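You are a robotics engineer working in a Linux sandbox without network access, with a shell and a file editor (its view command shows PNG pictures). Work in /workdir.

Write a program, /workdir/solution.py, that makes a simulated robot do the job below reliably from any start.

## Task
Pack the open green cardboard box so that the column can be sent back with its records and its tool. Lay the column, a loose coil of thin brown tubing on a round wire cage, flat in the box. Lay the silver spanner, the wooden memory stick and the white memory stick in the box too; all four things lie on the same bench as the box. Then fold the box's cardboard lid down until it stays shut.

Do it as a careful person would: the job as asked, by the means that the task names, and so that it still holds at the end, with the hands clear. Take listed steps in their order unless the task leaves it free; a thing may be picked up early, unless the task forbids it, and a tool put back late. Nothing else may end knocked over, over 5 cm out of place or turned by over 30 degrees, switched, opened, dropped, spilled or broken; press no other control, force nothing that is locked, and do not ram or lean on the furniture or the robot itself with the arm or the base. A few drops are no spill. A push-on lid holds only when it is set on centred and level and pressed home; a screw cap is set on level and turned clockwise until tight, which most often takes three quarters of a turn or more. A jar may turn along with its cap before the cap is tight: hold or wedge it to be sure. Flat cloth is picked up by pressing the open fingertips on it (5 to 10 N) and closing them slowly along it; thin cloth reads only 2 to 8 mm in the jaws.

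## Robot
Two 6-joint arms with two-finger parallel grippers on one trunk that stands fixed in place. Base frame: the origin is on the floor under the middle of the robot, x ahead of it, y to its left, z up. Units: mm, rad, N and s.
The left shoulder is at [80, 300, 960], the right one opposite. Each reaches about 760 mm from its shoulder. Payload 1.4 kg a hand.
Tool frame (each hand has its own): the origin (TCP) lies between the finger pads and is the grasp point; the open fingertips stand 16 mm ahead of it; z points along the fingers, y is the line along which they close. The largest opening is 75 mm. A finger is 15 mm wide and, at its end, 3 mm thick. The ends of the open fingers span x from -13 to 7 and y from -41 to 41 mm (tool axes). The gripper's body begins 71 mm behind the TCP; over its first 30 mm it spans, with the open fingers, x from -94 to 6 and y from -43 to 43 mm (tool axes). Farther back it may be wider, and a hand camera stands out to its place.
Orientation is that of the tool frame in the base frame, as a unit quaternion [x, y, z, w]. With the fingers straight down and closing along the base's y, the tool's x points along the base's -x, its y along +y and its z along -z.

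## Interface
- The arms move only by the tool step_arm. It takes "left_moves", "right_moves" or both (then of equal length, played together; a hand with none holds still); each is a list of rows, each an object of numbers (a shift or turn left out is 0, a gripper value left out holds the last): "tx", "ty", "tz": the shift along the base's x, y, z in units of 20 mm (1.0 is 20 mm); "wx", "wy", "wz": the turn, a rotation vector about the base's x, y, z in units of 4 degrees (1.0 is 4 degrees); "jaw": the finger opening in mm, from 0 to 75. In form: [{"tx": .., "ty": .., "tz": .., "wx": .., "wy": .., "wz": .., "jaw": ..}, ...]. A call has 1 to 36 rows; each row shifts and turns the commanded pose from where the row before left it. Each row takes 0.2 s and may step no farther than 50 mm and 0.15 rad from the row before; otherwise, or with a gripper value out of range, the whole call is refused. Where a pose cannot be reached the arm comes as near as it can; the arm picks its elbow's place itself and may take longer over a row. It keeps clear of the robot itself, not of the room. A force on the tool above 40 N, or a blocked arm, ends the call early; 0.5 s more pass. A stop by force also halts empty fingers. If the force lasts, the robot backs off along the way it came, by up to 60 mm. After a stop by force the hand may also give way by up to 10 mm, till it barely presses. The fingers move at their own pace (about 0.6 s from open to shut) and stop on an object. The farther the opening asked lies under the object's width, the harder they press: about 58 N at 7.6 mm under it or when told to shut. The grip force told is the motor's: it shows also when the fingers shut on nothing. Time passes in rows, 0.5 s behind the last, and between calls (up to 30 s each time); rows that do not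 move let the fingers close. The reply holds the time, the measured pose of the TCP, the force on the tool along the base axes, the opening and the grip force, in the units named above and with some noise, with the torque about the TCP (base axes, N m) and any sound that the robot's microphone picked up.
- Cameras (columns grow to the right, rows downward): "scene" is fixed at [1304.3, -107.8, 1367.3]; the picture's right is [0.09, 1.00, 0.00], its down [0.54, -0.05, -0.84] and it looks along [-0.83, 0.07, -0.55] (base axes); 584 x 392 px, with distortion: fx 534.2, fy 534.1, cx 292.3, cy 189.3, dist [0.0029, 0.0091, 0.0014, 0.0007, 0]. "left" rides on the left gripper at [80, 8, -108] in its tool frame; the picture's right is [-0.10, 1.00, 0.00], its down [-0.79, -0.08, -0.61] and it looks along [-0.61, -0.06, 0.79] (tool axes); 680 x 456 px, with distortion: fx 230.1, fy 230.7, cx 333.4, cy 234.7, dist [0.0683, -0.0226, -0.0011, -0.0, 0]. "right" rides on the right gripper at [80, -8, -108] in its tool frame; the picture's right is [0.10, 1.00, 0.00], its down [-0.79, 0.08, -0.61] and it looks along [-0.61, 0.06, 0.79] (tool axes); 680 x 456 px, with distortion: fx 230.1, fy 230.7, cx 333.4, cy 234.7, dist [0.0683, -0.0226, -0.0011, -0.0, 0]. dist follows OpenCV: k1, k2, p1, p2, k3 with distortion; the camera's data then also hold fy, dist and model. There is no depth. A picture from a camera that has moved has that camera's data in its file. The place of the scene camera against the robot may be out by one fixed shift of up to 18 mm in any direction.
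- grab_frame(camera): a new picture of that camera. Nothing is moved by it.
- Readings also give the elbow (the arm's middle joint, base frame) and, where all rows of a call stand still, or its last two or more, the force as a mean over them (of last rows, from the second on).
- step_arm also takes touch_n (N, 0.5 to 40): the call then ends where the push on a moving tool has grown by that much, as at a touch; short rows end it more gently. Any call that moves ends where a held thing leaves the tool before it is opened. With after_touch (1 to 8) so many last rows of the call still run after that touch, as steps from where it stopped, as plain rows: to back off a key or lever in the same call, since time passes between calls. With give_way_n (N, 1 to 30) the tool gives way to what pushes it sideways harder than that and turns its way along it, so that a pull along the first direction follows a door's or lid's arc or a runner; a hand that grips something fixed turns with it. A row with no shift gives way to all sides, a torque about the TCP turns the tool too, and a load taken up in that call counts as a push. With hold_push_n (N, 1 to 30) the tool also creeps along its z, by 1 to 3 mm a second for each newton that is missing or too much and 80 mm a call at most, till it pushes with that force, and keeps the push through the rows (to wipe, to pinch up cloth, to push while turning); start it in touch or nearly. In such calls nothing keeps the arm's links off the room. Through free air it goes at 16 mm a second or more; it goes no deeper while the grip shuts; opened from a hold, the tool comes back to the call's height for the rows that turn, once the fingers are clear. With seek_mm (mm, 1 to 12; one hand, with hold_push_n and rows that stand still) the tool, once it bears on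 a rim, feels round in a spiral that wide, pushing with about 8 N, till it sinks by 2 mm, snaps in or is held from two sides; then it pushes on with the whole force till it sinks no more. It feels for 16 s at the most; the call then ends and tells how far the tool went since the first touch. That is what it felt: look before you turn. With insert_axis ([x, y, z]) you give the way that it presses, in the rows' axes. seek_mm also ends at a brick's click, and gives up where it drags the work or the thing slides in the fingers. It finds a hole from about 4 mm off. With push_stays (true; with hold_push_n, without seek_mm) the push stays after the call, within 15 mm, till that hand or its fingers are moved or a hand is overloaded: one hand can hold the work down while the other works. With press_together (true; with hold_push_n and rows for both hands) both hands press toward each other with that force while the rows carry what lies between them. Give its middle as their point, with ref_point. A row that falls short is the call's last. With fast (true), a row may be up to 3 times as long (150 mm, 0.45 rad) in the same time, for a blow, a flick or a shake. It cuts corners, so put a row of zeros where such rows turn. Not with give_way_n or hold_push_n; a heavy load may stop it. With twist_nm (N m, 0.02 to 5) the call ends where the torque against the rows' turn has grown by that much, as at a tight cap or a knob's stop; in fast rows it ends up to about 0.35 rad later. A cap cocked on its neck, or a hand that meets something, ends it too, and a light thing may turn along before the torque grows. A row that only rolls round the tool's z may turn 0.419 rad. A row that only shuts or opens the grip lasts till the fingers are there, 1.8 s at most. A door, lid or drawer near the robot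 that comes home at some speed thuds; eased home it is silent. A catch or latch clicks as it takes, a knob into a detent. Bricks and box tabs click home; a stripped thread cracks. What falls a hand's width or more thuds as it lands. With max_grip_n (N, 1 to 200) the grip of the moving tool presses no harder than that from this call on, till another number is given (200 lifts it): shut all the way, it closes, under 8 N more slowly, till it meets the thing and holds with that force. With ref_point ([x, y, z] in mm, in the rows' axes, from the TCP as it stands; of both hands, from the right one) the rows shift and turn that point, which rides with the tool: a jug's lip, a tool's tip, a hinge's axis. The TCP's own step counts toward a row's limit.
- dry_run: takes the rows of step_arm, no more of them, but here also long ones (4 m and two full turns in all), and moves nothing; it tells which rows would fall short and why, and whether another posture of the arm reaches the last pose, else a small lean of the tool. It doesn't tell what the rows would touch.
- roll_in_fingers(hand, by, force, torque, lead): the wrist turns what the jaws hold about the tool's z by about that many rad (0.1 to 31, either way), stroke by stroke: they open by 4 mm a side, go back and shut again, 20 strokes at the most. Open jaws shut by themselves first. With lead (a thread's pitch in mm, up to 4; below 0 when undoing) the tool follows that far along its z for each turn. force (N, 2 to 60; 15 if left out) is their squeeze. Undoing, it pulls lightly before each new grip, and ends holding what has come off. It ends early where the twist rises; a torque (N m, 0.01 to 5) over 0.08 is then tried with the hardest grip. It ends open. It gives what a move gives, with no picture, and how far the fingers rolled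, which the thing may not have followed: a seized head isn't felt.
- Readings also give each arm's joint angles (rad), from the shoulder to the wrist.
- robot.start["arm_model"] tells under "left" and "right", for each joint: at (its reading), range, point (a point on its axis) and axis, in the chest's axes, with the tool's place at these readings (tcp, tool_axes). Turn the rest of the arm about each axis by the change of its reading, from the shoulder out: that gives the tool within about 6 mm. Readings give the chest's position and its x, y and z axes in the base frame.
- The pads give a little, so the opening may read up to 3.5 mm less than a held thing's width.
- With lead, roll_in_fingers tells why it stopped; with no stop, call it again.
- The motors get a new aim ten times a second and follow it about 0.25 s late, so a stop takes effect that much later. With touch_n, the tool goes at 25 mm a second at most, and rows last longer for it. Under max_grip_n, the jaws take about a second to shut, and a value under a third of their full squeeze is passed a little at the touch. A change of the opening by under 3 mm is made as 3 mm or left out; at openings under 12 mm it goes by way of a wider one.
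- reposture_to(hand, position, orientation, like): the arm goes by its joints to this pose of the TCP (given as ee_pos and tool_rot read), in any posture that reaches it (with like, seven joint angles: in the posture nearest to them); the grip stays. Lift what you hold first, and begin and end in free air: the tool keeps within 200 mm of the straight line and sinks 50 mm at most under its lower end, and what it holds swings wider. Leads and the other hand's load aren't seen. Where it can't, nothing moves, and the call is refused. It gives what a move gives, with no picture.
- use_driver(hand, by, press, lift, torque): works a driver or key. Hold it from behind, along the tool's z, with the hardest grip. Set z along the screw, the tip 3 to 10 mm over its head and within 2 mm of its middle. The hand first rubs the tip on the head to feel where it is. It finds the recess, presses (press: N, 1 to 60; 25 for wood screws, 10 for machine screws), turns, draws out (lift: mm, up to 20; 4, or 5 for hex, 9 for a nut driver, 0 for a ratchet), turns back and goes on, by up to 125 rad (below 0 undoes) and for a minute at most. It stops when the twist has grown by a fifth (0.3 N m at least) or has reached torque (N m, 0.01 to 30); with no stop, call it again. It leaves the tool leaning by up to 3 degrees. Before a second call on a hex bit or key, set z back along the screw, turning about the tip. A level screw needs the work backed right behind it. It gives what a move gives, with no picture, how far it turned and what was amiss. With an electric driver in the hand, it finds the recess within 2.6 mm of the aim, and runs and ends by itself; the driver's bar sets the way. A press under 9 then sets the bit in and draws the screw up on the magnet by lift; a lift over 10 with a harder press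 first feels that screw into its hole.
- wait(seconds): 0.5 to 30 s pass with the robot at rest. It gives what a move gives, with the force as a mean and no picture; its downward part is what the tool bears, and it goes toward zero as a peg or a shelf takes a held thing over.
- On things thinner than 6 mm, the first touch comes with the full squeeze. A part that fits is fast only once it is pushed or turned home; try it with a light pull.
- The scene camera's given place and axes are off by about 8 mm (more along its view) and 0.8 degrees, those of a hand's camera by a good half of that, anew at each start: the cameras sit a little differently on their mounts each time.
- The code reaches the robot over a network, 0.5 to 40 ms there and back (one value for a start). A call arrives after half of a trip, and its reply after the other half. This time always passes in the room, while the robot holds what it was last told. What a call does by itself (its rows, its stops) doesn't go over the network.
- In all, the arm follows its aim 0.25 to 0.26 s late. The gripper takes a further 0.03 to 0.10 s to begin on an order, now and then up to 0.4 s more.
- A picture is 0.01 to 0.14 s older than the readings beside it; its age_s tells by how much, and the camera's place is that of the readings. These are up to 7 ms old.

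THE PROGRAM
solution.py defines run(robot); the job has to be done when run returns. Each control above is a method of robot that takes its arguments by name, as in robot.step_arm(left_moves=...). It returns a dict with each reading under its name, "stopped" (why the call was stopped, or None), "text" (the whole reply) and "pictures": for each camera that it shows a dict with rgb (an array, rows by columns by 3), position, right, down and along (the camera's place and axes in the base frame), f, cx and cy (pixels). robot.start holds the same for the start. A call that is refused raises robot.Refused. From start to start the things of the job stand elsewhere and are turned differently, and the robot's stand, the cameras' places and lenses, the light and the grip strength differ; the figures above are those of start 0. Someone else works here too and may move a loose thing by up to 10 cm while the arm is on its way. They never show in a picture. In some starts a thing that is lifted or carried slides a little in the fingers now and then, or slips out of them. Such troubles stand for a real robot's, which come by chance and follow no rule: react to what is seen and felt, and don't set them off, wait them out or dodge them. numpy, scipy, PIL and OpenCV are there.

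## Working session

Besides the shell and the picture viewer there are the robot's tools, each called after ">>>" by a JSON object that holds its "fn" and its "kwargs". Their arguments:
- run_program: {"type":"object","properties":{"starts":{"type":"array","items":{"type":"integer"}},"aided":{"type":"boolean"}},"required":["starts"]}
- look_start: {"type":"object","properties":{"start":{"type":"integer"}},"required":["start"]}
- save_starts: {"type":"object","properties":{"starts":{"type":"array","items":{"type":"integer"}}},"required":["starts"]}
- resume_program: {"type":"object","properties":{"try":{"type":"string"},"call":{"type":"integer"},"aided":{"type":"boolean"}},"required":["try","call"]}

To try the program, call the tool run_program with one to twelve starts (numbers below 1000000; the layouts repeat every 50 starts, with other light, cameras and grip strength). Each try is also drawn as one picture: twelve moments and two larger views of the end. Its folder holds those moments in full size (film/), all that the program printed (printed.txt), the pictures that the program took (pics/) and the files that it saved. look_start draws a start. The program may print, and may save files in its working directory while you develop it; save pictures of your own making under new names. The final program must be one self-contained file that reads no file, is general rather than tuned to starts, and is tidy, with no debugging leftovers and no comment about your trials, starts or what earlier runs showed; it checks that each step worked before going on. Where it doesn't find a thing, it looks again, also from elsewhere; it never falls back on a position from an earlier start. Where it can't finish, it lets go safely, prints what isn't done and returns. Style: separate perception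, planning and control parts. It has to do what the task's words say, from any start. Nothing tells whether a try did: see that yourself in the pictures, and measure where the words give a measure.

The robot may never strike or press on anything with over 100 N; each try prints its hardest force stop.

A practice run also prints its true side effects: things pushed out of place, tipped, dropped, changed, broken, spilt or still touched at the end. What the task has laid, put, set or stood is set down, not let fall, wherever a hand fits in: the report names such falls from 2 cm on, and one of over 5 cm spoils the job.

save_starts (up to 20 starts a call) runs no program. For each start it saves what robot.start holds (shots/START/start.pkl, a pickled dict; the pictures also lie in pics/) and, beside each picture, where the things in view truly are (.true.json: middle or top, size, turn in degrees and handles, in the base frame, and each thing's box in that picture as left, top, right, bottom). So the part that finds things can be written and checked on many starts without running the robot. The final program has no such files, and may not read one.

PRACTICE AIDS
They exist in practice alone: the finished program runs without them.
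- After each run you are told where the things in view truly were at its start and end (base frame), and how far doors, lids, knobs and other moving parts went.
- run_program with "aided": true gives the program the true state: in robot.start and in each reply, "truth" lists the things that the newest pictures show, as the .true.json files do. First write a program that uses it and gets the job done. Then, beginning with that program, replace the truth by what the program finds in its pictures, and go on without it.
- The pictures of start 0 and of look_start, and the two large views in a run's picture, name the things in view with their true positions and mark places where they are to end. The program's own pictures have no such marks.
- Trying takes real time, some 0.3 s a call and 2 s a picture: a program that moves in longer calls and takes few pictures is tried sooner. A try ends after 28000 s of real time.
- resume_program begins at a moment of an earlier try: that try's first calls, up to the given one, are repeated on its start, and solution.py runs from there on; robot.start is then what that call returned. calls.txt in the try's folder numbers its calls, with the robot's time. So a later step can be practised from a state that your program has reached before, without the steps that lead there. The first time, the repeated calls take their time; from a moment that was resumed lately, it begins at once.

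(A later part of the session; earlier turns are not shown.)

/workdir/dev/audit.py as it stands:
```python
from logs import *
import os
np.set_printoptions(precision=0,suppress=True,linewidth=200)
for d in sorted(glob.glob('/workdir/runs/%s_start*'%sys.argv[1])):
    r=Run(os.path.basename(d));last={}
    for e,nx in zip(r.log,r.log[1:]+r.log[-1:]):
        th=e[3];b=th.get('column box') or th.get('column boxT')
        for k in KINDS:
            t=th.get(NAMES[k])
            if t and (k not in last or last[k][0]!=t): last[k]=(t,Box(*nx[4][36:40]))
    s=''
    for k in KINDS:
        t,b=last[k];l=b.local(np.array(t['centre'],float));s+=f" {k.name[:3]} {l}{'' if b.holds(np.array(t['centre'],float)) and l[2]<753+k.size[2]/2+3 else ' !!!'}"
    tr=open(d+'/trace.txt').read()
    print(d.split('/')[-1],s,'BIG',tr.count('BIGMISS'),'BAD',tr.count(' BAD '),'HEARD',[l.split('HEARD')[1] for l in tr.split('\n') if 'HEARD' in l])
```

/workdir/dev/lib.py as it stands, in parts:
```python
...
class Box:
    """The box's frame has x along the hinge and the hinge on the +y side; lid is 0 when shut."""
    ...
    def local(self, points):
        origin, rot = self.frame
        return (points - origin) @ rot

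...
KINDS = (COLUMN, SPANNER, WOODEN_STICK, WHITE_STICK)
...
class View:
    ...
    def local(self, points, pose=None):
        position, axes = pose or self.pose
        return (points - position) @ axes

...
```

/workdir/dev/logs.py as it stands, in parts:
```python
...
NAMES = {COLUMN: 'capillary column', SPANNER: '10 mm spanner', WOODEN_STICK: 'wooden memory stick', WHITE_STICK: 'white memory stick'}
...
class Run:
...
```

```bash
cd /workdir; (cd dev; OMP_NUM_THREADS=1 python audit.py 052); grep -v "fit .* ok" runs/052_start422/trace.txt | cut -c1-175 | sed -n 14,175p
```

```text
052_start402  col [ 49.   9. 771.] spa [-62. -18. 757.] woo [-100.   32.  759.] whi [-107.  -32.  758.] BIG 0 BAD 0 HEARD [' thud']
052_start412  col [ 34.   6. 771.] spa [-79. -20. 757.] woo [ 30.  -5. 759.] whi [-99.  77. 758.] BIG 1 BAD 16 HEARD [' thud']
052_start418  col [-31.  -4. 771.] spa [ 90. -22. 757.] woo [-16.  -7. 759.] whi [110.  58. 758.] BIG 2 BAD 10 HEARD [' thud']
052_start419  col [ 41.  10. 771.] spa [-80.  -9. 757.] woo [-102.  -58.  759.] whi [-83.  64. 758.] BIG 0 BAD 4 HEARD [' thud']
052_start420  col [ 44.   8. 771.] spa [-94. -17. 757.] woo [ 34.  -2. 759.] whi [-107.   44.  758.] BIG 0 BAD 8 HEARD [' thud']
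052_start421  col [-51.   9. 771.] spa [ 65. -20. 757.] woo [ 98.  22. 760.] whi [107. -40. 758.] BIG 0 BAD 14 HEARD [' thud']
052_start422  col [ 10.  21. 771.] spa [110. -28. 757.] woo [-27.  19. 759.] whi [ 57. -74. 758.] BIG 19 BAD 7 HEARD [' thud']
052_start423  col [-52.  -3. 771.] spa [ 55. -21. 757.] woo [105.  35. 759.] whi [ 98. -11. 758.] BIG 1 BAD 14 HEARD [' thud']
052_start425  col [ 52.  -5. 771.] spa [-69. -19. 757.] woo [ 58.  21. 759.] whi [-111.   15.  758.] BIG 0 BAD 8 HEARD [' thud']
052_start426  col [-43.   6. 771.] spa [ 91. -23. 757.] woo [-56.   1. 759.] whi [ 62. -70. 758.] BIG 0 BAD 14 HEARD [' thud']
052_start428  col [ 33.  -2. 771.] spa [-79. -24. 757.] woo [ 41.  -1. 759.] whi [-111.  -37.  758.] BIG 0 BAD 14 HEARD [' thud']
052_start430  col [-49.  -4. 771.] spa [ 68. -18. 757.] woo [-30.  -1. 759.] whi [110. -27. 758.] BIG 1 BAD 8 HEARD [' thud']
[   34 c20 p12] pack column
[   34 c23 p15]    spot column ['s', 'l', 'r'] 0.71 [604.7 372.9] err [0.5 0.8] yaw -1
[   34 c23 p15]    spot wooden memory stick ['s', 'l', 'r'] 0.76 [417. -84.] err [-10.4   4. ] yaw -179
[   34 c23 p15]    spot spanner ['s', 'l', 'r'] 0.73 [577.7 -90.4] err [ 1.3 -0.4] yaw 1
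[   34 c23 p15]    spot white memory stick ['s', 'l', 'r'] 0.63 [ 399.6 -324.2] err [1.1 0.8] yaw -5
[   34 c23 p15]    plan_stage left (-1, -0.5) 8
[   34 c23 p15] pick left column (-1, -0.5)
[   34 c23 p15]    plan_transfer 0+7 grasp [20.6 25.4  0.2] 0.37 lay [-31.5  -1.7] [-161.4   -1.2   -7. ]
[   76 c24 p15]    travel left p [582.3 367.4 885.6] miss [-0.7  0.7 -0.8] F [-11.4, -2.0, -1.2] jaw 75.0 clear 75 42s
[   76 c26 p17]    spot column ['l'] 0.87 [605.5 371.8] err [ 1.2 -0.1] yaw -1
[   76 c26 p17]    plan_transfer 0+7 grasp [20.6 25.4  0. ] 0.42 lay [-31.5  -1.7] [-161.4   -1.3   -7. ]
[   80 c27 p17]    travel left p [574.9 438.9 809.1] miss [-0.3 -0.7  0.3] F [-2.0, -1.3, 2.1] jaw 52.0 clear 27 4s
[   80 c29 p19]    fit left BAD n10 0.91 s3 err [-1.6  0.9  0.   0.1] off [ 0.2 -0.  -0.2  1.6  0.7 -2.3] doubt 2.3
[   80 c29 p19]    fit left BAD n10 0.91 s3 err [-1.6  0.9  0.   0.1] off [ 0.2 -0.  -0.2  1.6  0.7 -2.3] doubt 2.3
[   80 c29 p19]    is_there [-4.1  5.1 -0. ]
[   84 c33 p19]    settle left p [576.9 447.8 768.8] miss [-0.4  0.9 -0.2] F [5.2, 0.2, -0.2] jaw 52.0
[   86 c34 p19]    open left p [578.1 448.7 768.7] miss [ 0.8  1.8 -0.3] F [4.3, 1.5, 2.7] jaw 18.7
[   86 c34 p19]    grip left p [578.1 448.7 768.7] miss [ 0.8  1.8 -0.3] F [4.3, 1.5, 2.7] jaw 18.7
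[   87 c35 p19]    BIGMISS left p [568.9 446.  780.7] miss [-6.3 -0.  -8.3] F [-2.5, -0.8, -1.5] jaw 18.7
[   88 c36 p19] lay left
[   88 c37 p20]    plan_lay [-31.5  -1.7] [-161.4   -1.3   -7. ]
[  102 c40 p20]    travel left p [484.6 121.6 882.8] miss [-1.6 -0.7 -5.1] F [1.8, -0.8, 1.1] jaw 18.7 clear 23 13s
[  102 c42 p22]    plan_lay [-31.5  -1.7] [-161.4   -1.3   -7. ]
[  106 c45 p22]    travel left p [483.3 189.7 831. ] miss [-0.2 -0.4 -0.1] F [-0.8, 0.0, 0.7] jaw 18.7 clear 16 5s
[  109 c47 p22]    settle left p [486.1 195.  798.1] miss [ 0.1  1.9 -0.2] F [-1.6, -0.8, 1.9] jaw 18.7
[  110 c49 p22]    touch_down left p [486.3 194.7 789.7] miss [-0.2  1.   1.4] F [0.4, 0.1, 1.5] jaw 18.7
[  111 c50 p22]    open left p [487.  194.5 789. ] miss [0.5 0.8 0.7] F [0.0, 0.2, 1.9] jaw 33.7
[  119 c54 p22]    travel left p [500.9 136.2 895.8] miss [0.5 0.5 0.4] F [5.5, -4.8, -2.4] jaw 74.6 clear 50 4s
[  119 c56 p24]    spot column ['l'] 0.88 [528.8 135.3] err [1.3 0.2] yaw 0
[  119 c56 p24] pack spanner
[  119 c59 p27]    spot wooden memory stick ['s', 'l', 'r'] 0.76 [416.8 -84.1] err [-10.6   3.7] yaw -179
[  119 c59 p27]    spot spanner ['s', 'l', 'r'] 0.76 [577.7 -90.5] err [ 1.3 -0.6] yaw 1
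[  119 c59 p27]    spot white memory stick ['s', 'l', 'r'] 0.63 [ 399.6 -324.2] err [1.4 0.5] yaw -1
[  119 c59 p27]    plan_stage right None 14
[  119 c59 p27]    plan_legs 0 [('left', array([ -84.3, -106. ,  838. ]))]
[  119 c59 p27] slide_leg left [508.6 131.2 -90.1  79.8]
[  130 c60 p27]    travel left p [445.5 158.2 898.3] miss [-0.2 -1.1  0.6] F [4.4, -3.0, 0.1] jaw 55.5 clear 29 11s
[  133 c64 p29]    travel left p [422.5 186.6 836.7] miss [-0.5  0.7 -1.3] F [0.1, -1.4, 1.4] jaw 55.5 clear 25 3s
[  133 c64 p29]    settle left p [422.5 186.6 836.7] miss [-0.5  0.7 -1.3] F [0.1, -1.4, 1.4] jaw 55.5
[  137 c65 p29]    open left p [421.5 187.  833.1] miss [-1.5  1.1 -4.9] F [0.7, -0.6, 1.1] jaw 2.8
[  137 c65 p29]    grip left p [421.5 187.  833.1] miss [-1.5  1.1 -4.9] F [0.7, -0.6, 1.1] jaw 2.8
[  142 c71 p29]    settle left p [399.4 216.4 836.4] miss [-3.3  0.8 -1.6] F [-0.9, 0.8, -3.6] jaw 2.8
[  143 c72 p29]    open left p [406.4 214.7 842.2] miss [ 3.7 -0.9  4.4] F [1.7, 0.5, -1.2] jaw 56.2
[  143 c73 p30] pick right spanner None
[  143 c73 p30]    plan_transfer 1+5 grasp [ 7.2 17.8  0.2] -0.36 lay [ 80.6 -19.4] [2.4 2.  2.1]
[  150 c75 p30]    travel left p [340.7 450.2 975.9] miss [0.7 0.2 5.9] F [-1.0, -1.6, -2.3] jaw 75.0 clear 103 7s
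[  155 c76 p30]    travel right p [ 577.9 -131.8  862.8] miss [2.6 5.9 0.9] F [-12.4, -6.3, -1.6] jaw 75.0 clear 45 5s
[  155 c78 p32]    spot spanner ['r'] 0.87 [578.4 -92. ] err [ 1.1 -1.5] yaw 1
[  155 c78 p32]    plan_transfer 2+4 grasp [ 8.5 16.7  0.2] -0.41 lay [ 79.1 -20.2] [-2.5  1.8  3.8]
[  160 c80 p32]    travel right p [560.7 -96.1 806.4] miss [-0.1 -1.6 -0.7] F [0.6, 1.1, 0.4] jaw 38.0 clear 25 5s
[  160 c82 p34]    is_there [-2.5  0.7 -0. ]
[  164 c85 p34]    settle right p [562.7 -93.4 773.8] miss [-0.5 -0.2 -0.4] F [-8.1, -2.0, 1.7] jaw 38.0
[  165 c87 p34]    touch_down right p [564.1 -92.6 765.6] miss [0.4 0.5 4.5] F [-1.0, 0.5, 3.3] jaw 38.0
[  166 c88 p34]    open right p [566.1 -92.1 765.5] miss [2.3 1.  4.6] F [5.9, 2.6, 4.2] jaw 9.8
[  166 c88 p34]    grip right p [566.1 -92.1 765.5] miss [2.3 1.  4.6] F [5.9, 2.6, 4.2] jaw 9.8
[  168 c90 p34] lay right
[  168 c91 p35]    plan_lay [ 79.1 -20.2] [-2.5  1.8  3.8]
[  168 c91 p35]    PATH ends 23 11 min 11 mid 19 len 600 cpu 1.2
[  177 c95 p35]    travel right p [479.4  40.8 885. ] miss [-0.1 -1.9 -0.2] F [-9.9, -9.3, -2.4] jaw 9.7 clear 29 8s
[  177 c97 p37]    PATH ends 30 11 min 11 mid 99 len 115 cpu 0.3
[  181 c100 p37]    travel right p [466.   52.  815.7] miss [-0.4  0.8  2.4] F [-8.0, -6.7, 0.1] jaw 9.7 clear 11 4s
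[  183 c102 p37]    BIGMISS right p [473.1  54.9 802.6] miss [ 4.4  3.1 22.7] F [-1.5, -0.9, 8.0] jaw 9.7
[  184 c103 p37]    BIGMISS right p [473.2  55.1 801.3] miss [ 4.5  3.3 21.4] F [-1.0, -0.5, 13.0] jaw 9.7
[  185 c104 p37]    BIGMISS right p [473.   55.1 800.8] miss [ 4.3  3.3 21. ] F [2.7, 2.6, 15.8] jaw 9.7
[  185 c105 p37]    BIGMISS right p [473.1  55.2 800.6] miss [ 4.4  3.4 20.8] F [1.3, 1.4, 16.3] jaw 9.7
[  186 c106 p37]    BIGMISS right p [472.8  55.2 800.4] miss [ 4.1  3.4 20.7] F [-2.6, -1.6, 15.7] jaw 9.7
[  186 c106 p37]    settle right p [472.8  55.2 800.4] miss [ 4.1  3.4 20.7] F [-2.6, -1.6, 15.7] jaw 9.7
[  189 c109 p37]    touch_down right p [473.1  55.4 799.4] miss [ 3.9  3.5 33.8] F [-1.1, 0.2, 20.6] jaw 9.7
[  190 c110 p37] SHORT ["right hand out of reach, approached as far as the arm can: row 1 (row 1: the arm can't take that pose from this posture; short by 0.0 mm and 0.087 rad
[  190 c110 p37]    open right p [471.4  54.5 805.1] miss [ 2.2  2.6 39.4] F [0.3, 0.5, 0.4] jaw 23.7
[  192 c111 p37]    BIGMISS right p [471.2  54.5 800.2] miss [ 2.7  2.8 22.5] F [-9.0, -8.9, 10.9] jaw 23.6
[  194 c113 p37]    PATH ends 3 50 min 3 mid 99 len 200 cpu 0.4
[  196 c114 p37]    BIGMISS right p [461.2  57.6 805.5] miss [ -4.5  -6.3 -20.8] F [-4.8, -5.3, -2.1] jaw 23.7
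[  199 c115 p37]    BIGMISS right p [480.2  58.2 877. ] miss [ -1.   -2.5 -12.1] F [5.5, 5.2, 0.2] jaw 75.0
[  199 c115 p37]    travel right p [480.2  58.2 877. ] miss [ -1.   -2.5 -12.1] F [5.5, 5.2, 0.2] jaw 75.0 clear 43 5s
[  199 c117 p39]    spot spanner ['r'] 0.68 [511.3  32.1] err [ 27.6 -24.2] yaw 0
[  199 c117 p39] pack wooden memory stick
[  199 c120 p42]    spot wooden memory stick ['s', 'l', 'r'] 0.84 [417.2 -83.9] err [-10.5   3.8] yaw 180
[  199 c120 p42]    spot white memory stick ['s', 'l', 'r'] 0.61 [ 399.1 -325.3] err [ 0.7 -0.7] yaw -7
[  199 c120 p42]    plan_stage left None 8
[  199 c120 p42] pick left wooden memory stick None
[  199 c120 p42]    plan_transfer 4+6 grasp [-31.3  17.7   4.2] 0.18 lay [-53.9  -1.1] [-101.3    3.2   13.9]
[  213 c121 p42]    travel right p [ 336.4 -448.7  969.9] miss [-3.6  1.2 -0.3] F [4.8, -1.9, 2.2] jaw 75.0 clear 97 14s
[  220 c122 p42]    travel left p [ 402.3 -113.4  849. ] miss [-1.2 -2.1 -3. ] F [-4.9, 7.3, -0.2] jaw 75.0 clear 51 7s
[  220 c124 p44]    spot wooden memory stick ['l'] 0.97 [426.  -86.7] err [-1.6  0.9] yaw 1
[  220 c124 p44]    plan_transfer 4+6 grasp [-28.6  19.1   3.5] 0.39 lay [-48.4  16.3] [ 77.1  -0.3 -19.8]
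[  220 c124 p44]    PATH ends 50 8 min 8 mid 99 len 55 cpu 0.3
[  225 c126 p44]    travel left p [419.1 -84.1 806. ] miss [-0.5  0.7 -1.7] F [-4.8, 5.2, 0.3] jaw 45.8 clear 18 5s
[  225 c128 p46]    fit left BAD n24 0.80 s1 err [-1.   1.4 -0.1 -0.1] off [ 0.3  0.6 -0.7  1.7  0.7 -2.1] doubt 2.1
[  225 c128 p46]    is_there [-0.   0.3 -0. ]
[  228 c131 p46]    settle left p [423.1 -85.2 775.8] miss [0.6 0.3 1. ] F [-1.1, -1.1, 2.7] jaw 45.8
[  230 c133 p46]    touch_down left p [422.1 -84.3 769.2] miss [-0.9  1.4  7.3] F [-7.5, 8.6, 4.0] jaw 45.8
[  232 c134 p46]    open left p [426.5 -89.1 769.1] miss [ 3.4 -3.4  7.4] F [0.5, -1.0, 4.2] jaw 20.3
[  232 c134 p46]    grip left p [426.5 -89.1 769.1] miss [ 3.4 -3.4  7.4] F [0.5, -1.0, 4.2] jaw 20.3
[  234 c136 p46] lay left
[  234 c137 p47]    plan_lay [-48.4  16.3] [ 77.1  -0.3 -19.8]
[  240 c139 p47]    travel left p [499.4  95.5 840. ] miss [ 1.5 -0.6  2. ] F [5.1, -3.5, -0.3] jaw 20.2 clear 28 6s
[  244 c143 p49]    travel left p [511.8 175.  814.9] miss [0.5 0.1 1.8] F [4.1, -3.3, -2.5] jaw 20.2 clear 19 3s
[  246 c146 p49] SETBACK the left arm is held up
[  246 c146 p49] recover
[  247 c147 p49]    open left p [528.  174.3 809.1] miss [ 1.  -0.   2.6] F [2.0, -2.9, 0.9] jaw 20.1
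[  247 c147 p49]    grip left p [528.  174.3 809.1] miss [ 1.  -0.   2.6] F [2.0, -2.9, 0.9] jaw 20.1
[  250 c150 p49] pack wooden memory stick
[  250 c150 p49] lay left
[  250 c151 p50]    plan_lay [-54.8  -5.4] [67.1 -5.8 -9.7]
[  252 c152 p50]    travel left p [520.2 170.7 845.1] miss [ 1.3 -1.4  2.6] F [2.2, 0.4, -0.8] jaw 20.1 clear 14 1s
[  254 c156 p52]    travel left p [491.9 180.1 815.1] miss [0.1 0.9 0.3] F [0.2, -0.2, -0.6] jaw 20.1 clear 16 3s
[  256 c158 p52]    BIGMISS left p [496.3 181.2 805.2] miss [ 1.8 -0.9 23.1] F [-5.9, 1.0, 14.0] jaw 20.1
[  257 c159 p52]    BIGMISS left p [497.2 181.1 804.3] miss [ 2.7 -1.  22.2] F [-4.3, -0.8, 19.0] jaw 20.1
[  258 c160 p52]    BIGMISS left p [497.4 181.2 804.1] miss [ 2.9 -0.9 22. ] F [-4.0, -0.8, 20.4] jaw 20.1
[  259 c161 p52]    BIGMISS left p [497.6 181.1 804. ] miss [ 3.1 -1.  21.9] F [-5.4, 0.2, 20.3] jaw 20.0
[  259 c162 p52]    BIGMISS left p [497.8 181.  803.9] miss [ 3.3 -1.1 21.8] F [-2.9, -1.2, 21.0] jaw 20.0
[  259 c162 p52]    settle left p [497.8 181.  803.9] miss [ 3.3 -1.1 21.8] F [-2.9, -1.2, 21.0] jaw 20.0
[  262 c165 p52]    touch_down left p [498.8 181.3 802.9] miss [ 3.6 -1.4 34.8] F [-7.8, -1.0, 27.0] jaw 20.0
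[  263 c166 p52]    open left p [505.3 178.8 805. ] miss [10.1 -3.9 37. ] F [-7.0, -1.2, 26.0] jaw 35.1
[  265 c168 p52] SETBACK the left arm is held up
[  265 c168 p52] recover
[  268 c171 p52]    PATH ends 11 103 min 11 mid 22 len 660 cpu 1.0
[  275 c174 p52]    travel left p [340.8 452.2 970.5] miss [0.8 2.2 0.6] F [-0.3, -0.6, -2.2] jaw 75.0 clear 103 7s
[  275 c174 p52] pack wooden memory stick
[  275 c177 p55]    spot wooden memory stick ['s', 'l', 'r'] 0.91 [549.6 227.4] err [27.3 69.4] yaw 135
[  275 c177 p55]    spot white memory stick ['s', 'l', 'r'] 0.63 [ 399.2 -324.2] err [2.6 0.3] yaw -7
[  281 c178 p55]    travel left p [470.  350.2 832.2] miss [ 2.1  0.3 -0.1] F [-7.6, -1.5, 0.8] jaw 75.0 clear 50 7s
[  281 c180 p57]    spot wooden memory stick ['l'] 0.00 None 
[  285 c181 p57]    travel left p [551.5 361.2 890. ] miss [-1.  -0.2  0.9] F [6.4, 1.9, 0.3] jaw 75.0 clear 54 4s
[  285 c183 p59]    spot wooden memory stick ['l'] 0.00 None 
[  285 c183 p59] SETBACK the wooden memory stick is not seen lying in the box
[  285 c183 p59] recover
[  292 c184 p59]    travel left p [341.6 450.4 971.9] miss [1.6 0.4 2. ] F [2.3, 2.4, -0.6] jaw 75.0 clear 104 7s
[  292 c184 p59] pack wooden memory stick
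[  292 c187 p62]    spot white memory stick ['s', 'l', 'r'] 0.60 [ 398.5 -324.6] err [ 1.7 -0.1] yaw -3
[  292 c187 p62]    spot wooden memory stick ['s', 'l', 'r'] 0.58 [503.1 160.5] err [-19.7   2.5] yaw -67
[  299 c188 p62]    travel left p [501.2 192.1 883.7] miss [-2.4 -0.1 -2.5] F [0.5, 0.1, 3.7] jaw 75.0 clear 47 7s
[  299 c190 p64]    spot wooden memory stick ['l'] 1.00 [523.7 158.6] err [0.9 0.9] yaw -1
[  299 c190 p64] pack white memory stick
[  299 c193 p67]    spot white memory stick ['s', 'l', 'r'] 0.61 [ 398.4 -324.3] err [1.5 0.7] yaw -5
[  299 c193 p67]    plan_stage right None 13
[  299 c193 p67] pick right white memory stick None
[  299 c193 p67]    plan_transfer 2+11 grasp [-68.6  20.5  -2.2] 0.30 lay [ 59.  -68.9] [-174.7   -8.   -14.7]
[  309 c194 p67]    travel left p [341.4 451.1 971.3] miss [1.4 1.1 1.3] F [2.5, 1.7, 0.2] jaw 75.0 clear 104 10s
[  314 c195 p67]    travel right p [ 409.3 -334.7  851.1] miss [ 1.   0.8 -2.1] F [-0.1, -0.7, 1.9] jaw 75.0 clear 81 5s
[  314 c197 p69]    fit right BAD n0 0.00 s0 err [-1.2  0.7 -0.2  0.1] off [-0.4  0.1 -0.2  5.2 -0.9  0.3] doubt 2.0
[  314 c197 p69]    fit right BAD n0 0.00 s0 err [-1.2  0.7 -0.2  0.1] off [-0.4  0.1 -0.2  5.2 -0.9  0.3] doubt 2.0
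[  314 c197 p69]    spot white memory stick ['r'] 0.83 [ 397.3 -323.3] err [0.1 1.5] yaw 0
[  314 c197 p69]    plan_transfer 1+11 grasp [-62.8  20.5  -1.1] 0.22 lay [ 58.5 -68.7] [-180.    -7.   -14.4]
[  317 c198 p69]    travel right p [ 397.  -320.6  806. ] miss [ 1.2 -0.9 -1.1] F [0.2, 0.4, 3.4] jaw 42.0 clear 36 3s
[  317 c200 p71]    fit right BAD n0 0.00 s0 err [-1.2  0.8 -0.2  0.1] off [-0.4  0.1 -0.2  5.2 -0.9  0.3] doubt 2.2
[  317 c200 p71]    fit right BAD n0 0.00 s0 err [-1.2  0.8 -0.2  0.1] off [-0.4  0.1 -0.2  5.2 -0.9  0.3] doubt 2.2
[  317 c200 p71]    is_there [-0.4  1.9 -0. ]
[  320 c203 p71]    settle right p [ 396.9 -321.8  773.6] miss [-0.5  0.6 -0.7] F [-2.0, 0.8, 2.3] jaw 42.0
[  322 c205 p71]    touch_down right p [ 397.8 -322.5  764.5] miss [0.1 0.5 3.1] F [-0.1, 0.7, 2.9] jaw 42.0
[  324 c206 p71]    open right p [ 400.6 -322.2  763.9] miss [2.8 0.8 2.8] F [-2.2, 0.1, 2.9] jaw 18.0
[  324 c206 p71]    grip right p [ 400.6 -322.2  763.9] miss [2.8 0.8 2.8] F [-2.2, 0.1, 2.9] jaw 18.0
[  326 c208 p71] lay right
[  326 c209 p72]    plan_lay [ 58.5 -68.7] [-180.    -7.   -14.4]
[  326 c209 p72]    PATH ends 37 11 min 11 mid 28 len 640 cpu 0.7
[  332 c210 p72]    travel right p [456.1  58.  835.7] miss [ 0.2 -0.2 -3.9] F [-6.4, -5.7, 0.3] jaw 18.0 clear 33 6s
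[  332 c212 p74]    PATH ends 33 11 min 11 mid 99 len 45 cpu 0.2
[  335 c214 p74]    travel right p [437.3  67.5 817.2] miss [2.3 0.5 2.9] F [-0.2, 0.0, 1.0] jaw 18.0 clear 13 3s
[  337 c216 p74]    BIGMISS right p [435.7  69.3 804.2] miss [-1.3  0.2 22.7] F [-2.6, -2.8, 11.3] jaw 18.0
[  338 c217 p74]    BIGMISS right p [444.   78.1 801.8] miss [ 6.7  8.9 21.3] F [-5.8, -6.4, 13.3] jaw 18.0
[  339 c218 p74]    BIGMISS right p [444.2  78.1 801.1] miss [ 6.9  8.9 20.5] F [0.0, -1.0, 15.4] jaw 18.0
```

View /workdir/runs/052_start422/film.png

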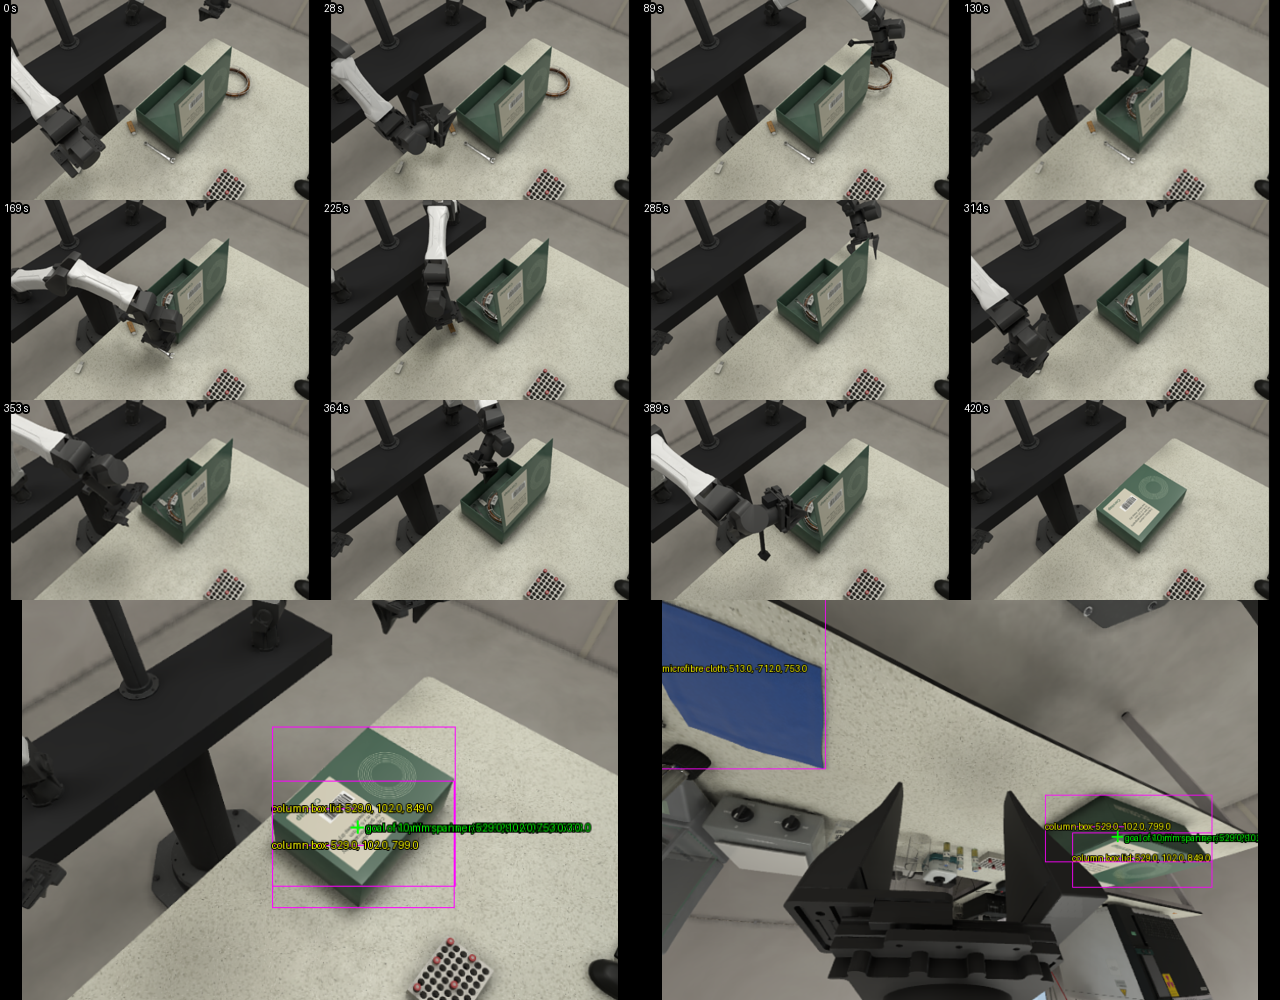

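```bash
cd /workdir/dev; cat > z15.py <<'E'
from logs import *
np.set_printoptions(precision=0,suppress=True,linewidth=200)
r=Run(sys.argv[1]);last={}
for n,e in enumerate(r.log,1):
    th=e[3];b=Box(*(r.log[min(n,len(r.log)-1)][4][36:40]))
    for k in KINDS:
        t=th.get(NAMES[k])
        if t and last.get(k)!=t['centre']:
            last[k]=t['centre'];print(n,e[0],round(e[2]['t']),k.name,t['centre'],t['yaw'],b.local(np.array(t['centre'],float)))
E
OMP_NUM_THREADS=1 python z15.py 052_start422; grep -v "fit .* ok" ../runs/052_start422/trace.txt | cut -c1-175 | sed -n 176,200p; python logs.py 052_start422 24 29 37 39 49 74
```

```text
1 left 0 column [606.0, 371.0, 767.0] 97.0 [606. 371. 767.]
1 left 0 spanner [578.0, -91.0, 753.0] 7.0 [578. -91. 753.]
1 left 0 wooden memory stick [429.0, -89.0, 755.0] -115.0 [429. -89. 755.]
1 left 0 white memory stick [400.0, -326.0, 754.0] 25.0 [ 400. -326.  754.]
20 scene 88 column [602.0, 375.0, 806.0] 99.0 [-274.   74.  806.]
21 scene 102 column [514.0, 51.0, 886.0] 100.0 [ 50. -14. 886.]
23 scene 119 column [529.0, 134.0, 771.0] 111.0 [-33.   1. 771.]
30 scene 143 column [515.0, 121.0, 771.0] 111.0 [ 10.  12. 771.]
35 scene 168 spanner [573.0, -92.0, 791.0] 9.0 [223.  70. 791.]
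36 scene 177 spanner [494.0, 40.0, 873.0] -5.0 [ 91.  -9. 873.]
37 right 177 spanner [494.0, 40.0, 874.0] -5.0 [ 91. -10. 874.]
38 scene 199 spanner [485.0, 55.0, 790.0] -2.0 [ 76. -19. 790.]
47 scene 234 wooden memory stick [424.0, -84.0, 793.0] -118.0 [216. -80. 793.]
48 scene 240 wooden memory stick [503.0, 93.0, 827.0] -34.0 [ 38.  -1. 827.]
50 scene 250 column [526.0, 120.0, 771.0] 108.0 [ 11.  22. 771.]
50 scene 250 spanner [492.0, 55.0, 790.0] -4.0 [ 76. -12. 790.]
50 scene 250 wooden memory stick [528.0, 174.0, 833.0] -13.0 [-43.  24. 833.]
51 scene 252 wooden memory stick [526.0, 171.0, 833.0] -14.0 [-40.  22. 833.]
53 scene 275 column [527.0, 120.0, 771.0] 108.0 [ 11.  23. 771.]
53 scene 275 wooden memory stick [524.0, 157.0, 759.0] -89.0 [-26.  20. 759.]
72 scene 326 white memory stick [400.0, -322.0, 796.0] 27.0 [ 453. -103.  796.]
73 scene 332 white memory stick [460.0, 60.0, 824.0] 88.0 [ 71. -45. 824.]
75 scene 356 column [537.0, 129.0, 771.0] 108.0 [ 12.  22. 771.]
75 scene 356 spanner [485.0, 31.0, 757.0] -18.0 [110. -30. 757.]
75 scene 356 wooden memory stick [534.0, 167.0, 759.0] -89.0 [-26.  19. 759.]
75 scene 356 white memory stick [440.0, 84.0, 758.0] 86.0 [ 57. -75. 758.]
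83 scene 375 column [549.0, 93.0, 771.0] 109.0 [ 10.  21. 771.]
83 scene 375 spanner [501.0, -7.0, 757.0] -17.0 [110. -28. 757.]
83 scene 375 wooden memory stick [546.0, 130.0, 759.0] -88.0 [-27.  19. 759.]
83 scene 375 white memory stick [454.0, 45.0, 758.0] 88.0 [ 57. -74. 758.]
[  339 c219 p74]    BIGMISS right p [443.2  78.  800.7] miss [ 6.   8.8 20.1] F [-1.0, -0.9, 14.8] jaw 18.0
[  340 c220 p74]    BIGMISS right p [442.6  78.1 800.2] miss [ 5.3  8.9 19.6] F [0.0, -1.1, 14.5] jaw 18.0
[  340 c220 p74]    settle right p [442.6  78.1 800.2] miss [ 5.3  8.9 19.6] F [0.0, -1.1, 14.5] jaw 18.0
[  343 c223 p74]    touch_down right p [441.   78.1 797.2] miss [ 3.3  8.5 30.5] F [-3.4, -4.2, 19.4] jaw 18.0
[  343 c224 p74] SETBACK the right arm was stopped in row 1 (right hand): the force on the tool passed its limit at 40 N (the readings are from after the stop); the commanded 
[  343 c224 p74] recover
[  346 c227 p74]    PATH ends 7 97 min 7 mid 33 len 935 cpu 1.5
[  356 c230 p74]    travel right p [ 342.9 -453.6  971.1] miss [ 2.8 -3.5  1.7] F [0.4, 0.5, 0.1] jaw 75.0 clear 97 10s
[  356 c230 p74] pack white memory stick
[  356 c233 p77]    spot white memory stick ['s', 'l', 'r'] 0.97 [436.9  87.7] err [-1.8  2.8] yaw 1
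[  362 c234 p77]    travel left p [405.7 104.  889.9] miss [-2.1  1.  -8.3] F [0.6, 0.4, 2.0] jaw 75.0 clear 43 6s
[  362 c236 p79]    spot white memory stick ['l'] 0.92 [439.6  80.3] err [ 0.8 -4.8] yaw -0
[  362 c237 p80]    plan_legs 0 [('left', array([ -19.7, -106. ,  838. ]))]
[  362 c237 p80] slide_leg left [528.4 101.4 -89.9  78.4]
[  364 c238 p80]    travel left p [407.9 119.7 876.1] miss [-0.8 -0.5 -2.1] F [0.8, 0.4, 1.5] jaw 56.0 clear 28 2s
[  367 c242 p82]    travel left p [409.7 161.6 837.8] miss [ 0.4  0.5 -0.2] F [0.9, -0.5, 1.3] jaw 56.0 clear 25 3s
[  367 c242 p82]    settle left p [409.7 161.6 837.8] miss [ 0.4  0.5 -0.2] F [0.9, -0.5, 1.3] jaw 56.0
[  370 c243 p82]    open left p [408.9 163.5 835.6] miss [-0.4  2.4 -2.4] F [-1.8, 0.7, 0.1] jaw 2.8
[  370 c243 p82]    grip left p [408.9 163.5 835.6] miss [-0.4  2.4 -2.4] F [-1.8, 0.7, 0.1] jaw 2.8
[  374 c247 p82]    settle left p [422.  122.2 837.5] miss [-0.4  1.2 -0.6] F [-6.0, 3.4, -0.9] jaw 2.8
[  375 c248 p82]    open left p [424.3 118.8 838.1] miss [ 1.9 -2.3  0.1] F [-0.6, 0.3, -0.2] jaw 56.2
[  375 c250 p84] shut_lid
[  375 c251 p85] swing_lid 0.10471975511965978
[  375 c251 p85]    plan_swing 3 [0.31, 0.07, 20.89, -2.04, -0.38, -0.09, 30.13, 0.05, 11.69, -1.4, 0.12, 0.04, 17.69]
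[  375 c251 p85]    plan_swing 3 [-0.71, -0.34, 18.61, -0.25, 0.14, 0.03, 20.93, -0.31, 14.78, -1.61, -0.11, -0.01, 17.93]
```

View /workdir/view/s.png

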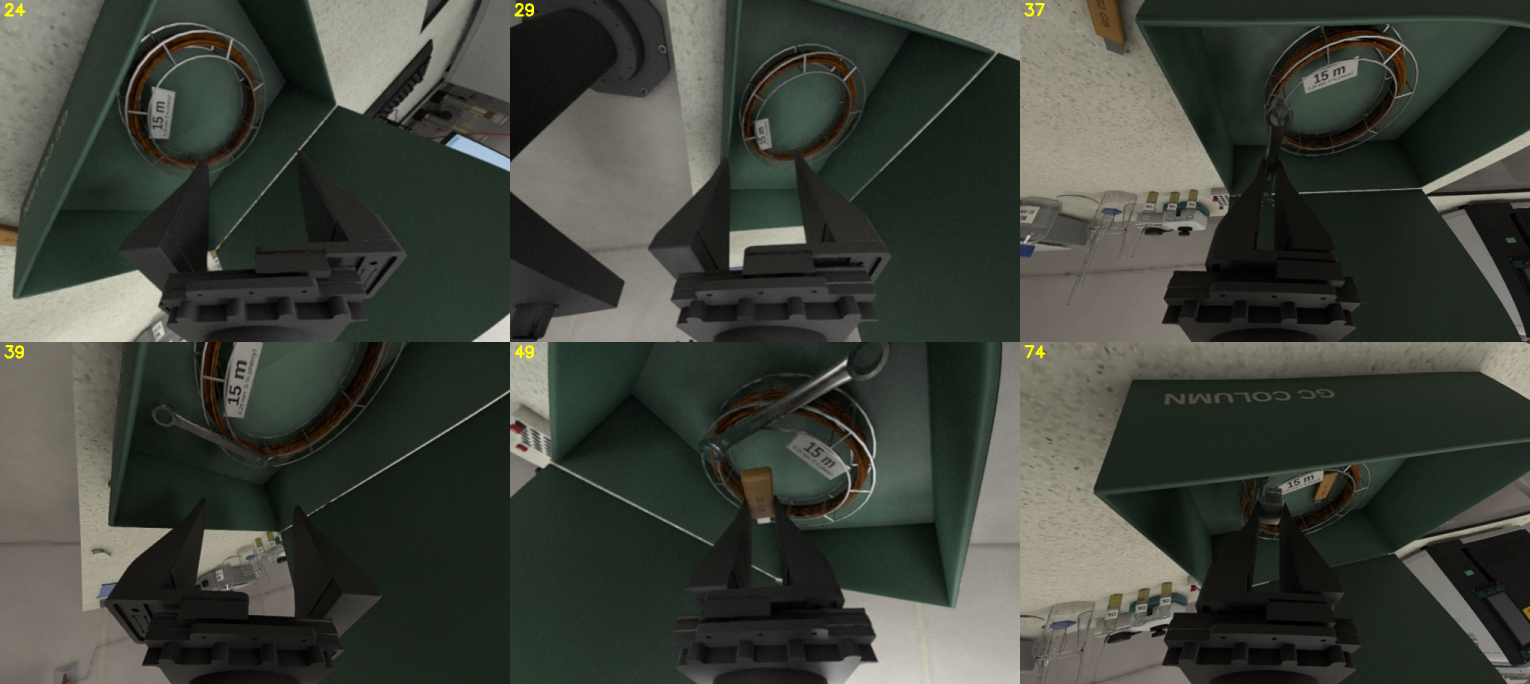

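```bash
cd /workdir; cat src/d2_things.py
```

```text
# ======================================================================================
# Perception: the things
# ======================================================================================

ORANGE, WHITE, METAL, LABEL, PLAIN = range(5)       # what a spot may look like


def work_area(front):
    return np.array([[front - CAGE_OUTER, -600.0], [front + WORK_DEPTH, 620.0]])


def around(centre, reach):
    return np.array([centre[:2] - reach, centre[:2] + reach])


def patch(x0, x1, y0, y1, step=3.5):
    xs, ys = (np.linspace(a, b, int((b - a) / step) + 1) for a, b in ((x0, x1), (y0, y1)))
    return corners(xs, ys, [0])[:, :2]


def arc(radius, count, x=0.0):
    angles = np.arange(count) * 2 * np.pi / count
    return np.column_stack([x + radius * np.cos(angles), radius * np.sin(angles)])


def border(x0, x1, half):
    """Strips just outside the long sides and the back of a stick's body."""
    return [patch(x0, x1, half + 2, half + 6), patch(x0, x1, -half - 6, -half - 2), patch(x0 - 6, x0 - 2, -half, half)]


@dataclass(frozen=True)
class Template:
    """How a thing looks from above: parts (look, weight, points), and strips round it that do not have its look."""
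    height: float
    parts: list
    strips: list
    threshold: float


TEMPLATES = {
    COLUMN: Template(
        height=17, threshold=0.35,
        parts=[(ORANGE, 0.25, np.vstack([arc(r, 48)[k * 12:k * 12 + 12] for r in (72, 74, 76)])) for k in range(4)],
        strips=[arc(40, 24), arc(105, 48)]),
    SPANNER: Template(
        height=4, threshold=0.45,
        parts=[(METAL, 0.25, patch(-52, -2, -3, 3, 3)), (METAL, 0.25, patch(2, 50, -3, 3, 3)),
               (METAL, 0.25, arc(5.5, 8, -62)), (METAL, 0.25, np.vstack([patch(52, 64, y, y) for y in (-7, 7)]))],
        strips=[patch(-48, 42, 8, 12, 4), patch(-48, 42, -12, -8, 4), patch(-82, -75, -4, 4), patch(75, 82, -4, 4)]),
    WOODEN_STICK: Template(
        height=9, threshold=0.5,
        parts=[(ORANGE, 0.45, patch(-30, -8, -8.5, 8.5)), (ORANGE, 0.45, patch(-4, 18, -8.5, 8.5)),
               (METAL, 0.1, patch(23, 31, -4, 4))],
        strips=border(-32, 20, 10.5) + [patch(24, 28, -10, 10)]),
    WHITE_STICK: Template(
        height=7, threshold=0.35,
        parts=[(WHITE, 0.375, patch(-21, -8, -8, 8, 3)), (WHITE, 0.375, patch(-5, 8, -8, 8, 3)),
               (METAL, 0.25, patch(12, 21, -4.5, 4.5, 3))],
        strips=border(-22.5, 9.5, 9.5) + [patch(25, 29, -8, 8)]),
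}


def card_solids(box):
    """The box's four walls and its lid, a little thickened."""
    (origin, rot, low, high), lid = box_solids(box)
    solids = [(*lid[:2], lid[2] - 3, lid[3] + 3)]
    for axis, end in np.ndindex(2, 2):
        bounds = np.array([low - 3, high + 3])
        bounds[1 - end, axis] = bounds[end, axis] + (CARD + 6) * (1 - 2 * end)
        solids.append((origin, rot, *bounds))
    return solids


def in_sight(view, box, points):
    """The pixels of points, and whether neither the robot nor the box hides them."""
    local = view.local(points)
    pixels = view.lens.project(local)
    seen = view.shows(pixels) & (local[..., 2] > 30)
    for solid in card_solids(box):
        seen[seen] = ~rays_hit(solid, view.pose[0], points[seen], 1)
    return pixels, seen


def bench_front(views, box):
    """The x of the bench's front edge: the line along y across which the light changes most."""
    xs = np.arange(240, 560, 2.0)
    points = corners(xs, np.arange(-500, 400, 6), [BENCH_Z]).reshape(len(xs), -1, 3)
    change, count = 0, 30
    for view in views:
        pixels, seen = in_sight(view, box, points)
        light, seen = np.log(sample(view.colour, pixels) + 0.03), seen & ~box.holds(points)
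        both = seen[4:] & seen[:-4]
        change += np.sum(np.minimum(np.abs(light[4:] - light[:-4]).max(-1), 0.25) * both, 1)
        count += both.sum(1)
    return xs[2 + np.argmax(ndimage.uniform_filter1d(change / count, 3))]


def orangeness(red, green, blue):
    return ramp((red - blue) / (red + blue + 0.05), 0.06, 0.22) * (red > 1.1 * green)


def local_median(values, seen, size):
    """The median round each spot, with unseen spots filled from the nearest seen ones."""
    nearest = ndimage.distance_transform_edt(~seen[::4, ::4], return_distances=False, return_indices=True)
    coarse = ndimage.median_filter(values[::4, ::4][tuple(nearest)], size // 4 | 1, mode="nearest")
    return cv2.resize(coarse, None, fx=4, fy=4)[:values.shape[0], :values.shape[1]]


class TopView:
    """What some views show of a level plane, but for the known things: how much each spot has of each look.

    The maps' rows run along x; their last layer tells what was seen at all."""

    STEP = 1.5

    def __init__(self, views, world, area, height):
        self.low, self.box, self.height = area[0], world.box, height
        xs, ys = (np.arange(a, b, self.STEP, dtype=np.float32) for a, b in area.T)
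        shape = len(xs), len(ys)
        self.points = np.stack([*np.meshgrid(xs, ys, indexing="ij"), np.full(shape, height, np.float32)], -1)
        self.in_box = self.box.holds(self.points)
        looks, weights = np.zeros((*shape, 5), np.float32), np.zeros(shape, np.float32)
        for view in views:
            eye, (pixels, seen) = view.pose[0], in_sight(view, self.box, self.points)
            seen &= self.in_box | (self.points[..., 0] > world.front)
            for thing in world.things:
                near = seen & (np.abs(self.points - thing.centre).max(-1) < thing.kind.size[0])
                seen[near] = ~self.covered(thing, eye, self.points[near])
            if seen[::4, ::4].sum() > 20:
                weight = seen * (view.lens.focal[0] * (eye[2] - height) / np.sum((self.points - eye) ** 2, -1)) ** 2
                looks += weight[..., None] * self.looks_of(sample(view.colour, pixels), seen)
                weights += weight
        self.maps = np.dstack([looks / np.maximum(weights, 1e-9)[..., None], weights > 0]).astype(np.float32)

    def covered(self, thing, eye, points):
        """Whether the eye sees a thing in the direction of points."""
        shares = (thing.ground + np.array([0, 0.5, 1]) * thing.kind.size[2] - self.height) / (eye[2] - self.height)
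        return thing_distance(thing, points + shares[:, None, None] * (eye - points)).min(0) < 4

    def looks_of(self, colour, seen):
        red, green, blue = np.moveaxis(cv2.GaussianBlur(colour, (0, 0), 0.7), -1, 0)
        light = np.log(0.3 * red + 0.6 * green + 0.1 * blue + 0.03)
        tint = (blue - 0.75 * green - 0.25 * red) / (green + 0.05)
        verdure = (green - 0.7 * red - 0.3 * blue) / (green + 0.03)
        ground_light, ground_tint, ground_verdure = (
            local_median(values, seen, int(66 / self.STEP)) for values in (light, tint, verdure))
        lighter, bluer = light - ground_light, tint - ground_tint
        not_card = ramp(verdure / np.maximum(ground_verdure, 0.04), 0.75, 0.45)
        grey = ramp(tint, 0.16, 0.1) * ramp(tint, -0.12, -0.06) * ramp(np.abs(red - green) / (green + 0.05), 0.2, 0.1)
        white = np.clip(bluer / 0.045 + np.clip(lighter / 0.2, -1.2, 0.8), 0, 1) * ramp(light, -1.5, -1.0)
        metal = np.clip(np.maximum(np.abs(lighter) / 0.25, bluer / 0.05) - 0.15, 0, 1)
        white = grey * np.where(self.in_box, not_card * ramp(lighter, 0.1, 0.4), white)
        metal = grey * np.where(self.in_box, not_card, metal)
        on_bench = ramp(ground_light, -0.9, -0.6) * ramp(ground_tint, 0.035, 0.02)
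        plain = ramp(np.abs(bluer), 0.05, 0.02) * ramp(np.abs(lighter + 0.1), 0.6, 0.25) * on_bench
        return np.dstack([orangeness(red, green, blue), white, metal, white * metal, plain])

    def read(self, look, points, poses):
        """For each pose (x, y, yaw): the mean look over those of the points that are seen, and their share."""
        world = points @ transposed(turn(2, poses[:, 2])[:, :2, :2]) + poses[:, None, :2]
        pixels = ((world - self.low) / self.STEP)[..., ::-1].astype(np.float32)
        layers = (np.ascontiguousarray(self.maps[..., k]) for k in (look, -1))
        value, seen = (cv2.remap(layer, pixels, None, cv2.INTER_LINEAR).mean(1) for layer in layers)
        return value / np.maximum(seen, 0.3), seen

    def scores(self, template, poses):
        parts, shares = np.stack([self.read(look, points, poses) for look, _, points in template.parts], 1)
        weights = np.array([weight for _, weight, _ in template.parts])
        main = [k for k, part in enumerate(template.parts) if part[1] == weights.max()]
        strips = np.array([self.read(template.parts[0][0], points, poses)[0] for points in template.strips])
        score = 0.7 * weights @ parts + 0.3 * parts[main].min(0) - 0.7 * strips.mean(0) - 0.3 * strips.max(0)
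        plain = np.sort([self.read(PLAIN, points, poses)[0] for points in template.strips], axis=0)
        if template.parts[0][0] == ORANGE:
            alone = 0.5 + 0.5 * plain[-1]
        else:
            alone = ramp(0.15 * plain[0] + 0.85 * plain[1:].mean(0), 0.2, 0.85)
        return score * np.where(self.box.holds(poses), 1, alone) * np.minimum(weights @ shares / 0.7, 1)

    def best_near(self, kind, pose, rng):
        template, span = TEMPLATES[kind], np.array([10, 10, 15 * DEG])
        pose, cost = refine(lambda poses: -self.scores(template, poses), pose[None], pose - span, pose + span, rng, 7)
        return pose, -cost

    def find(self, kind, rng):
        """The pose (x, y, yaw) at which the maps are most like the thing, and its score."""
        template = TEMPLATES[kind]
        look = self.maps[..., template.parts[0][0]]
        if kind is COLUMN:
            spots, yaws = self.points[::4, ::4].reshape(-1, 3), [0]
        else:
            plain = np.where(self.in_box, 1, cv2.blur(self.maps[..., PLAIN], (25, 25)))
            merit = (cv2.GaussianBlur(look, (0, 0), 2) * plain)[::3, ::3].ravel()
            spots, yaws = self.points[::3, ::3].reshape(-1, 3)[np.argsort(-merit)[:1200]], np.arange(36) * 10 * DEG
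        poses = np.vstack([spots * [1, 1, 0] + [0, 0, yaw] for yaw in yaws])
        scores = np.concatenate([self.scores(template, poses[k:k + 20000]) for k in range(0, len(poses), 20000)])
        found = []
        for _ in range(3):
            first = poses[np.argmax(scores)]
            found.append(self.best_near(kind, first, rng))
            scores[(np.linalg.norm(poses[:, :2] - first[:2], axis=1) < 25) & (np.cos(poses[:, 2] - first[2]) > 0)] = -1
        return max(found, key=lambda pair: pair[1])


def tag_direction(views, world, centre):
    """The direction from the column's centre to its tag."""
    top = TopView(views, world, around(centre, CAGE_OUTER), centre[2] + CAGE_HEIGHT / 2)
    poses = centre * [1, 1, 0] + corners([0], [0], np.arange(120) * 3 * DEG)
    tag, beside = (top.read(LABEL, patch(x0, x1, 2 - TAG_HALF, TAG_HALF - 2), poses)[0]
                   for x0, x1 in ((TAG_INNER + 3, CAGE_INNER - 3), (TAG_INNER - 11, TAG_INNER - 5)))
    return poses[np.argmax(tag - 0.5 * beside), 2]


def top_view_for(kind, views, world, area):
    """Beyond the bench's edge only the column's colour is told from the floor's."""
    world = replace(world, front=world.front - CAGE_OUTER) if kind is COLUMN else world
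    return TopView(views, world, area, BENCH_Z + TEMPLATES[kind].height)


def find_thing(kind, views, world, area, rng):
    """The thing of this kind in an area, or None. The world's things are not taken for it."""
    pose, score = top_view_for(kind, views, world, area).find(kind, rng)
    if score < TEMPLATES[kind].threshold:
        return None
    centre = np.array([*pose[:2], (FLOOR_Z if world.box.holds(pose) else BENCH_Z) + kind.size[2] / 2])
    yaw = tag_direction(views, replace(world, front=0), centre) if kind is COLUMN else pose[2]
    return Thing(kind, centre, yaw, score)


def misplacement(thing, views, world, rng):
    """From where a thing is thought to be to where views show it: zero if they show it poorly, None if it has gone."""
    kind = thing.kind
    top = top_view_for(kind, views, world, around(thing.centre, 60 + kind.size[0] / 2))
    starts = np.array([*thing.centre[:2], thing.yaw]) + corners([0], (-12, 0, 12), [0]) @ thing.frame[1].T
    pose, score = max((top.best_near(kind, start, rng) for start in starts), key=lambda pair: pair[1])
    return (pose - thing.centre) * [1, 1, 0] * (score > TEMPLATES[kind].threshold) if score > 0.2 else None


def column_hold(views, tool, hold):
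    """The held column's pose in the tool frame. The coil's colour shows how far it has swung about the fingers."""
    ring = arc((CAGE_INNER + CAGE_OUTER) / 2, 120) @ np.eye(2, 3)

    def swung(by):
        return chained((np.zeros(3), exp_rot(by)), hold)

    def off_ring(view, pixels, by):
        centre, rot = chained(tool, swung(by))
        points = ring @ rot.T + centre
        scale = np.maximum(view.local(points)[:, 2], 30) / view.lens.focal[0]
        return np.min(cdist(pixels, view.project(points)) * scale, 1)

    spots = []
    for view in views:
        orange = orangeness(*np.moveaxis(cv2.GaussianBlur(view.colour, (0, 0), 1), -1, 0))
        pixels = np.argwhere(orange > 0.7)[:, ::-1]
        pixels = pixels[off_ring(view, pixels, np.zeros(3)) < 45]
        spots.append((view, pixels[::len(pixels) // 300 + 1]))

    def misses(by):
        return np.concatenate([np.arcsinh(off_ring(view, pixels, by) / 8) for view, pixels in spots] + [25 * by])

    return swung(least_squares(misses, np.zeros(3)).x)
```

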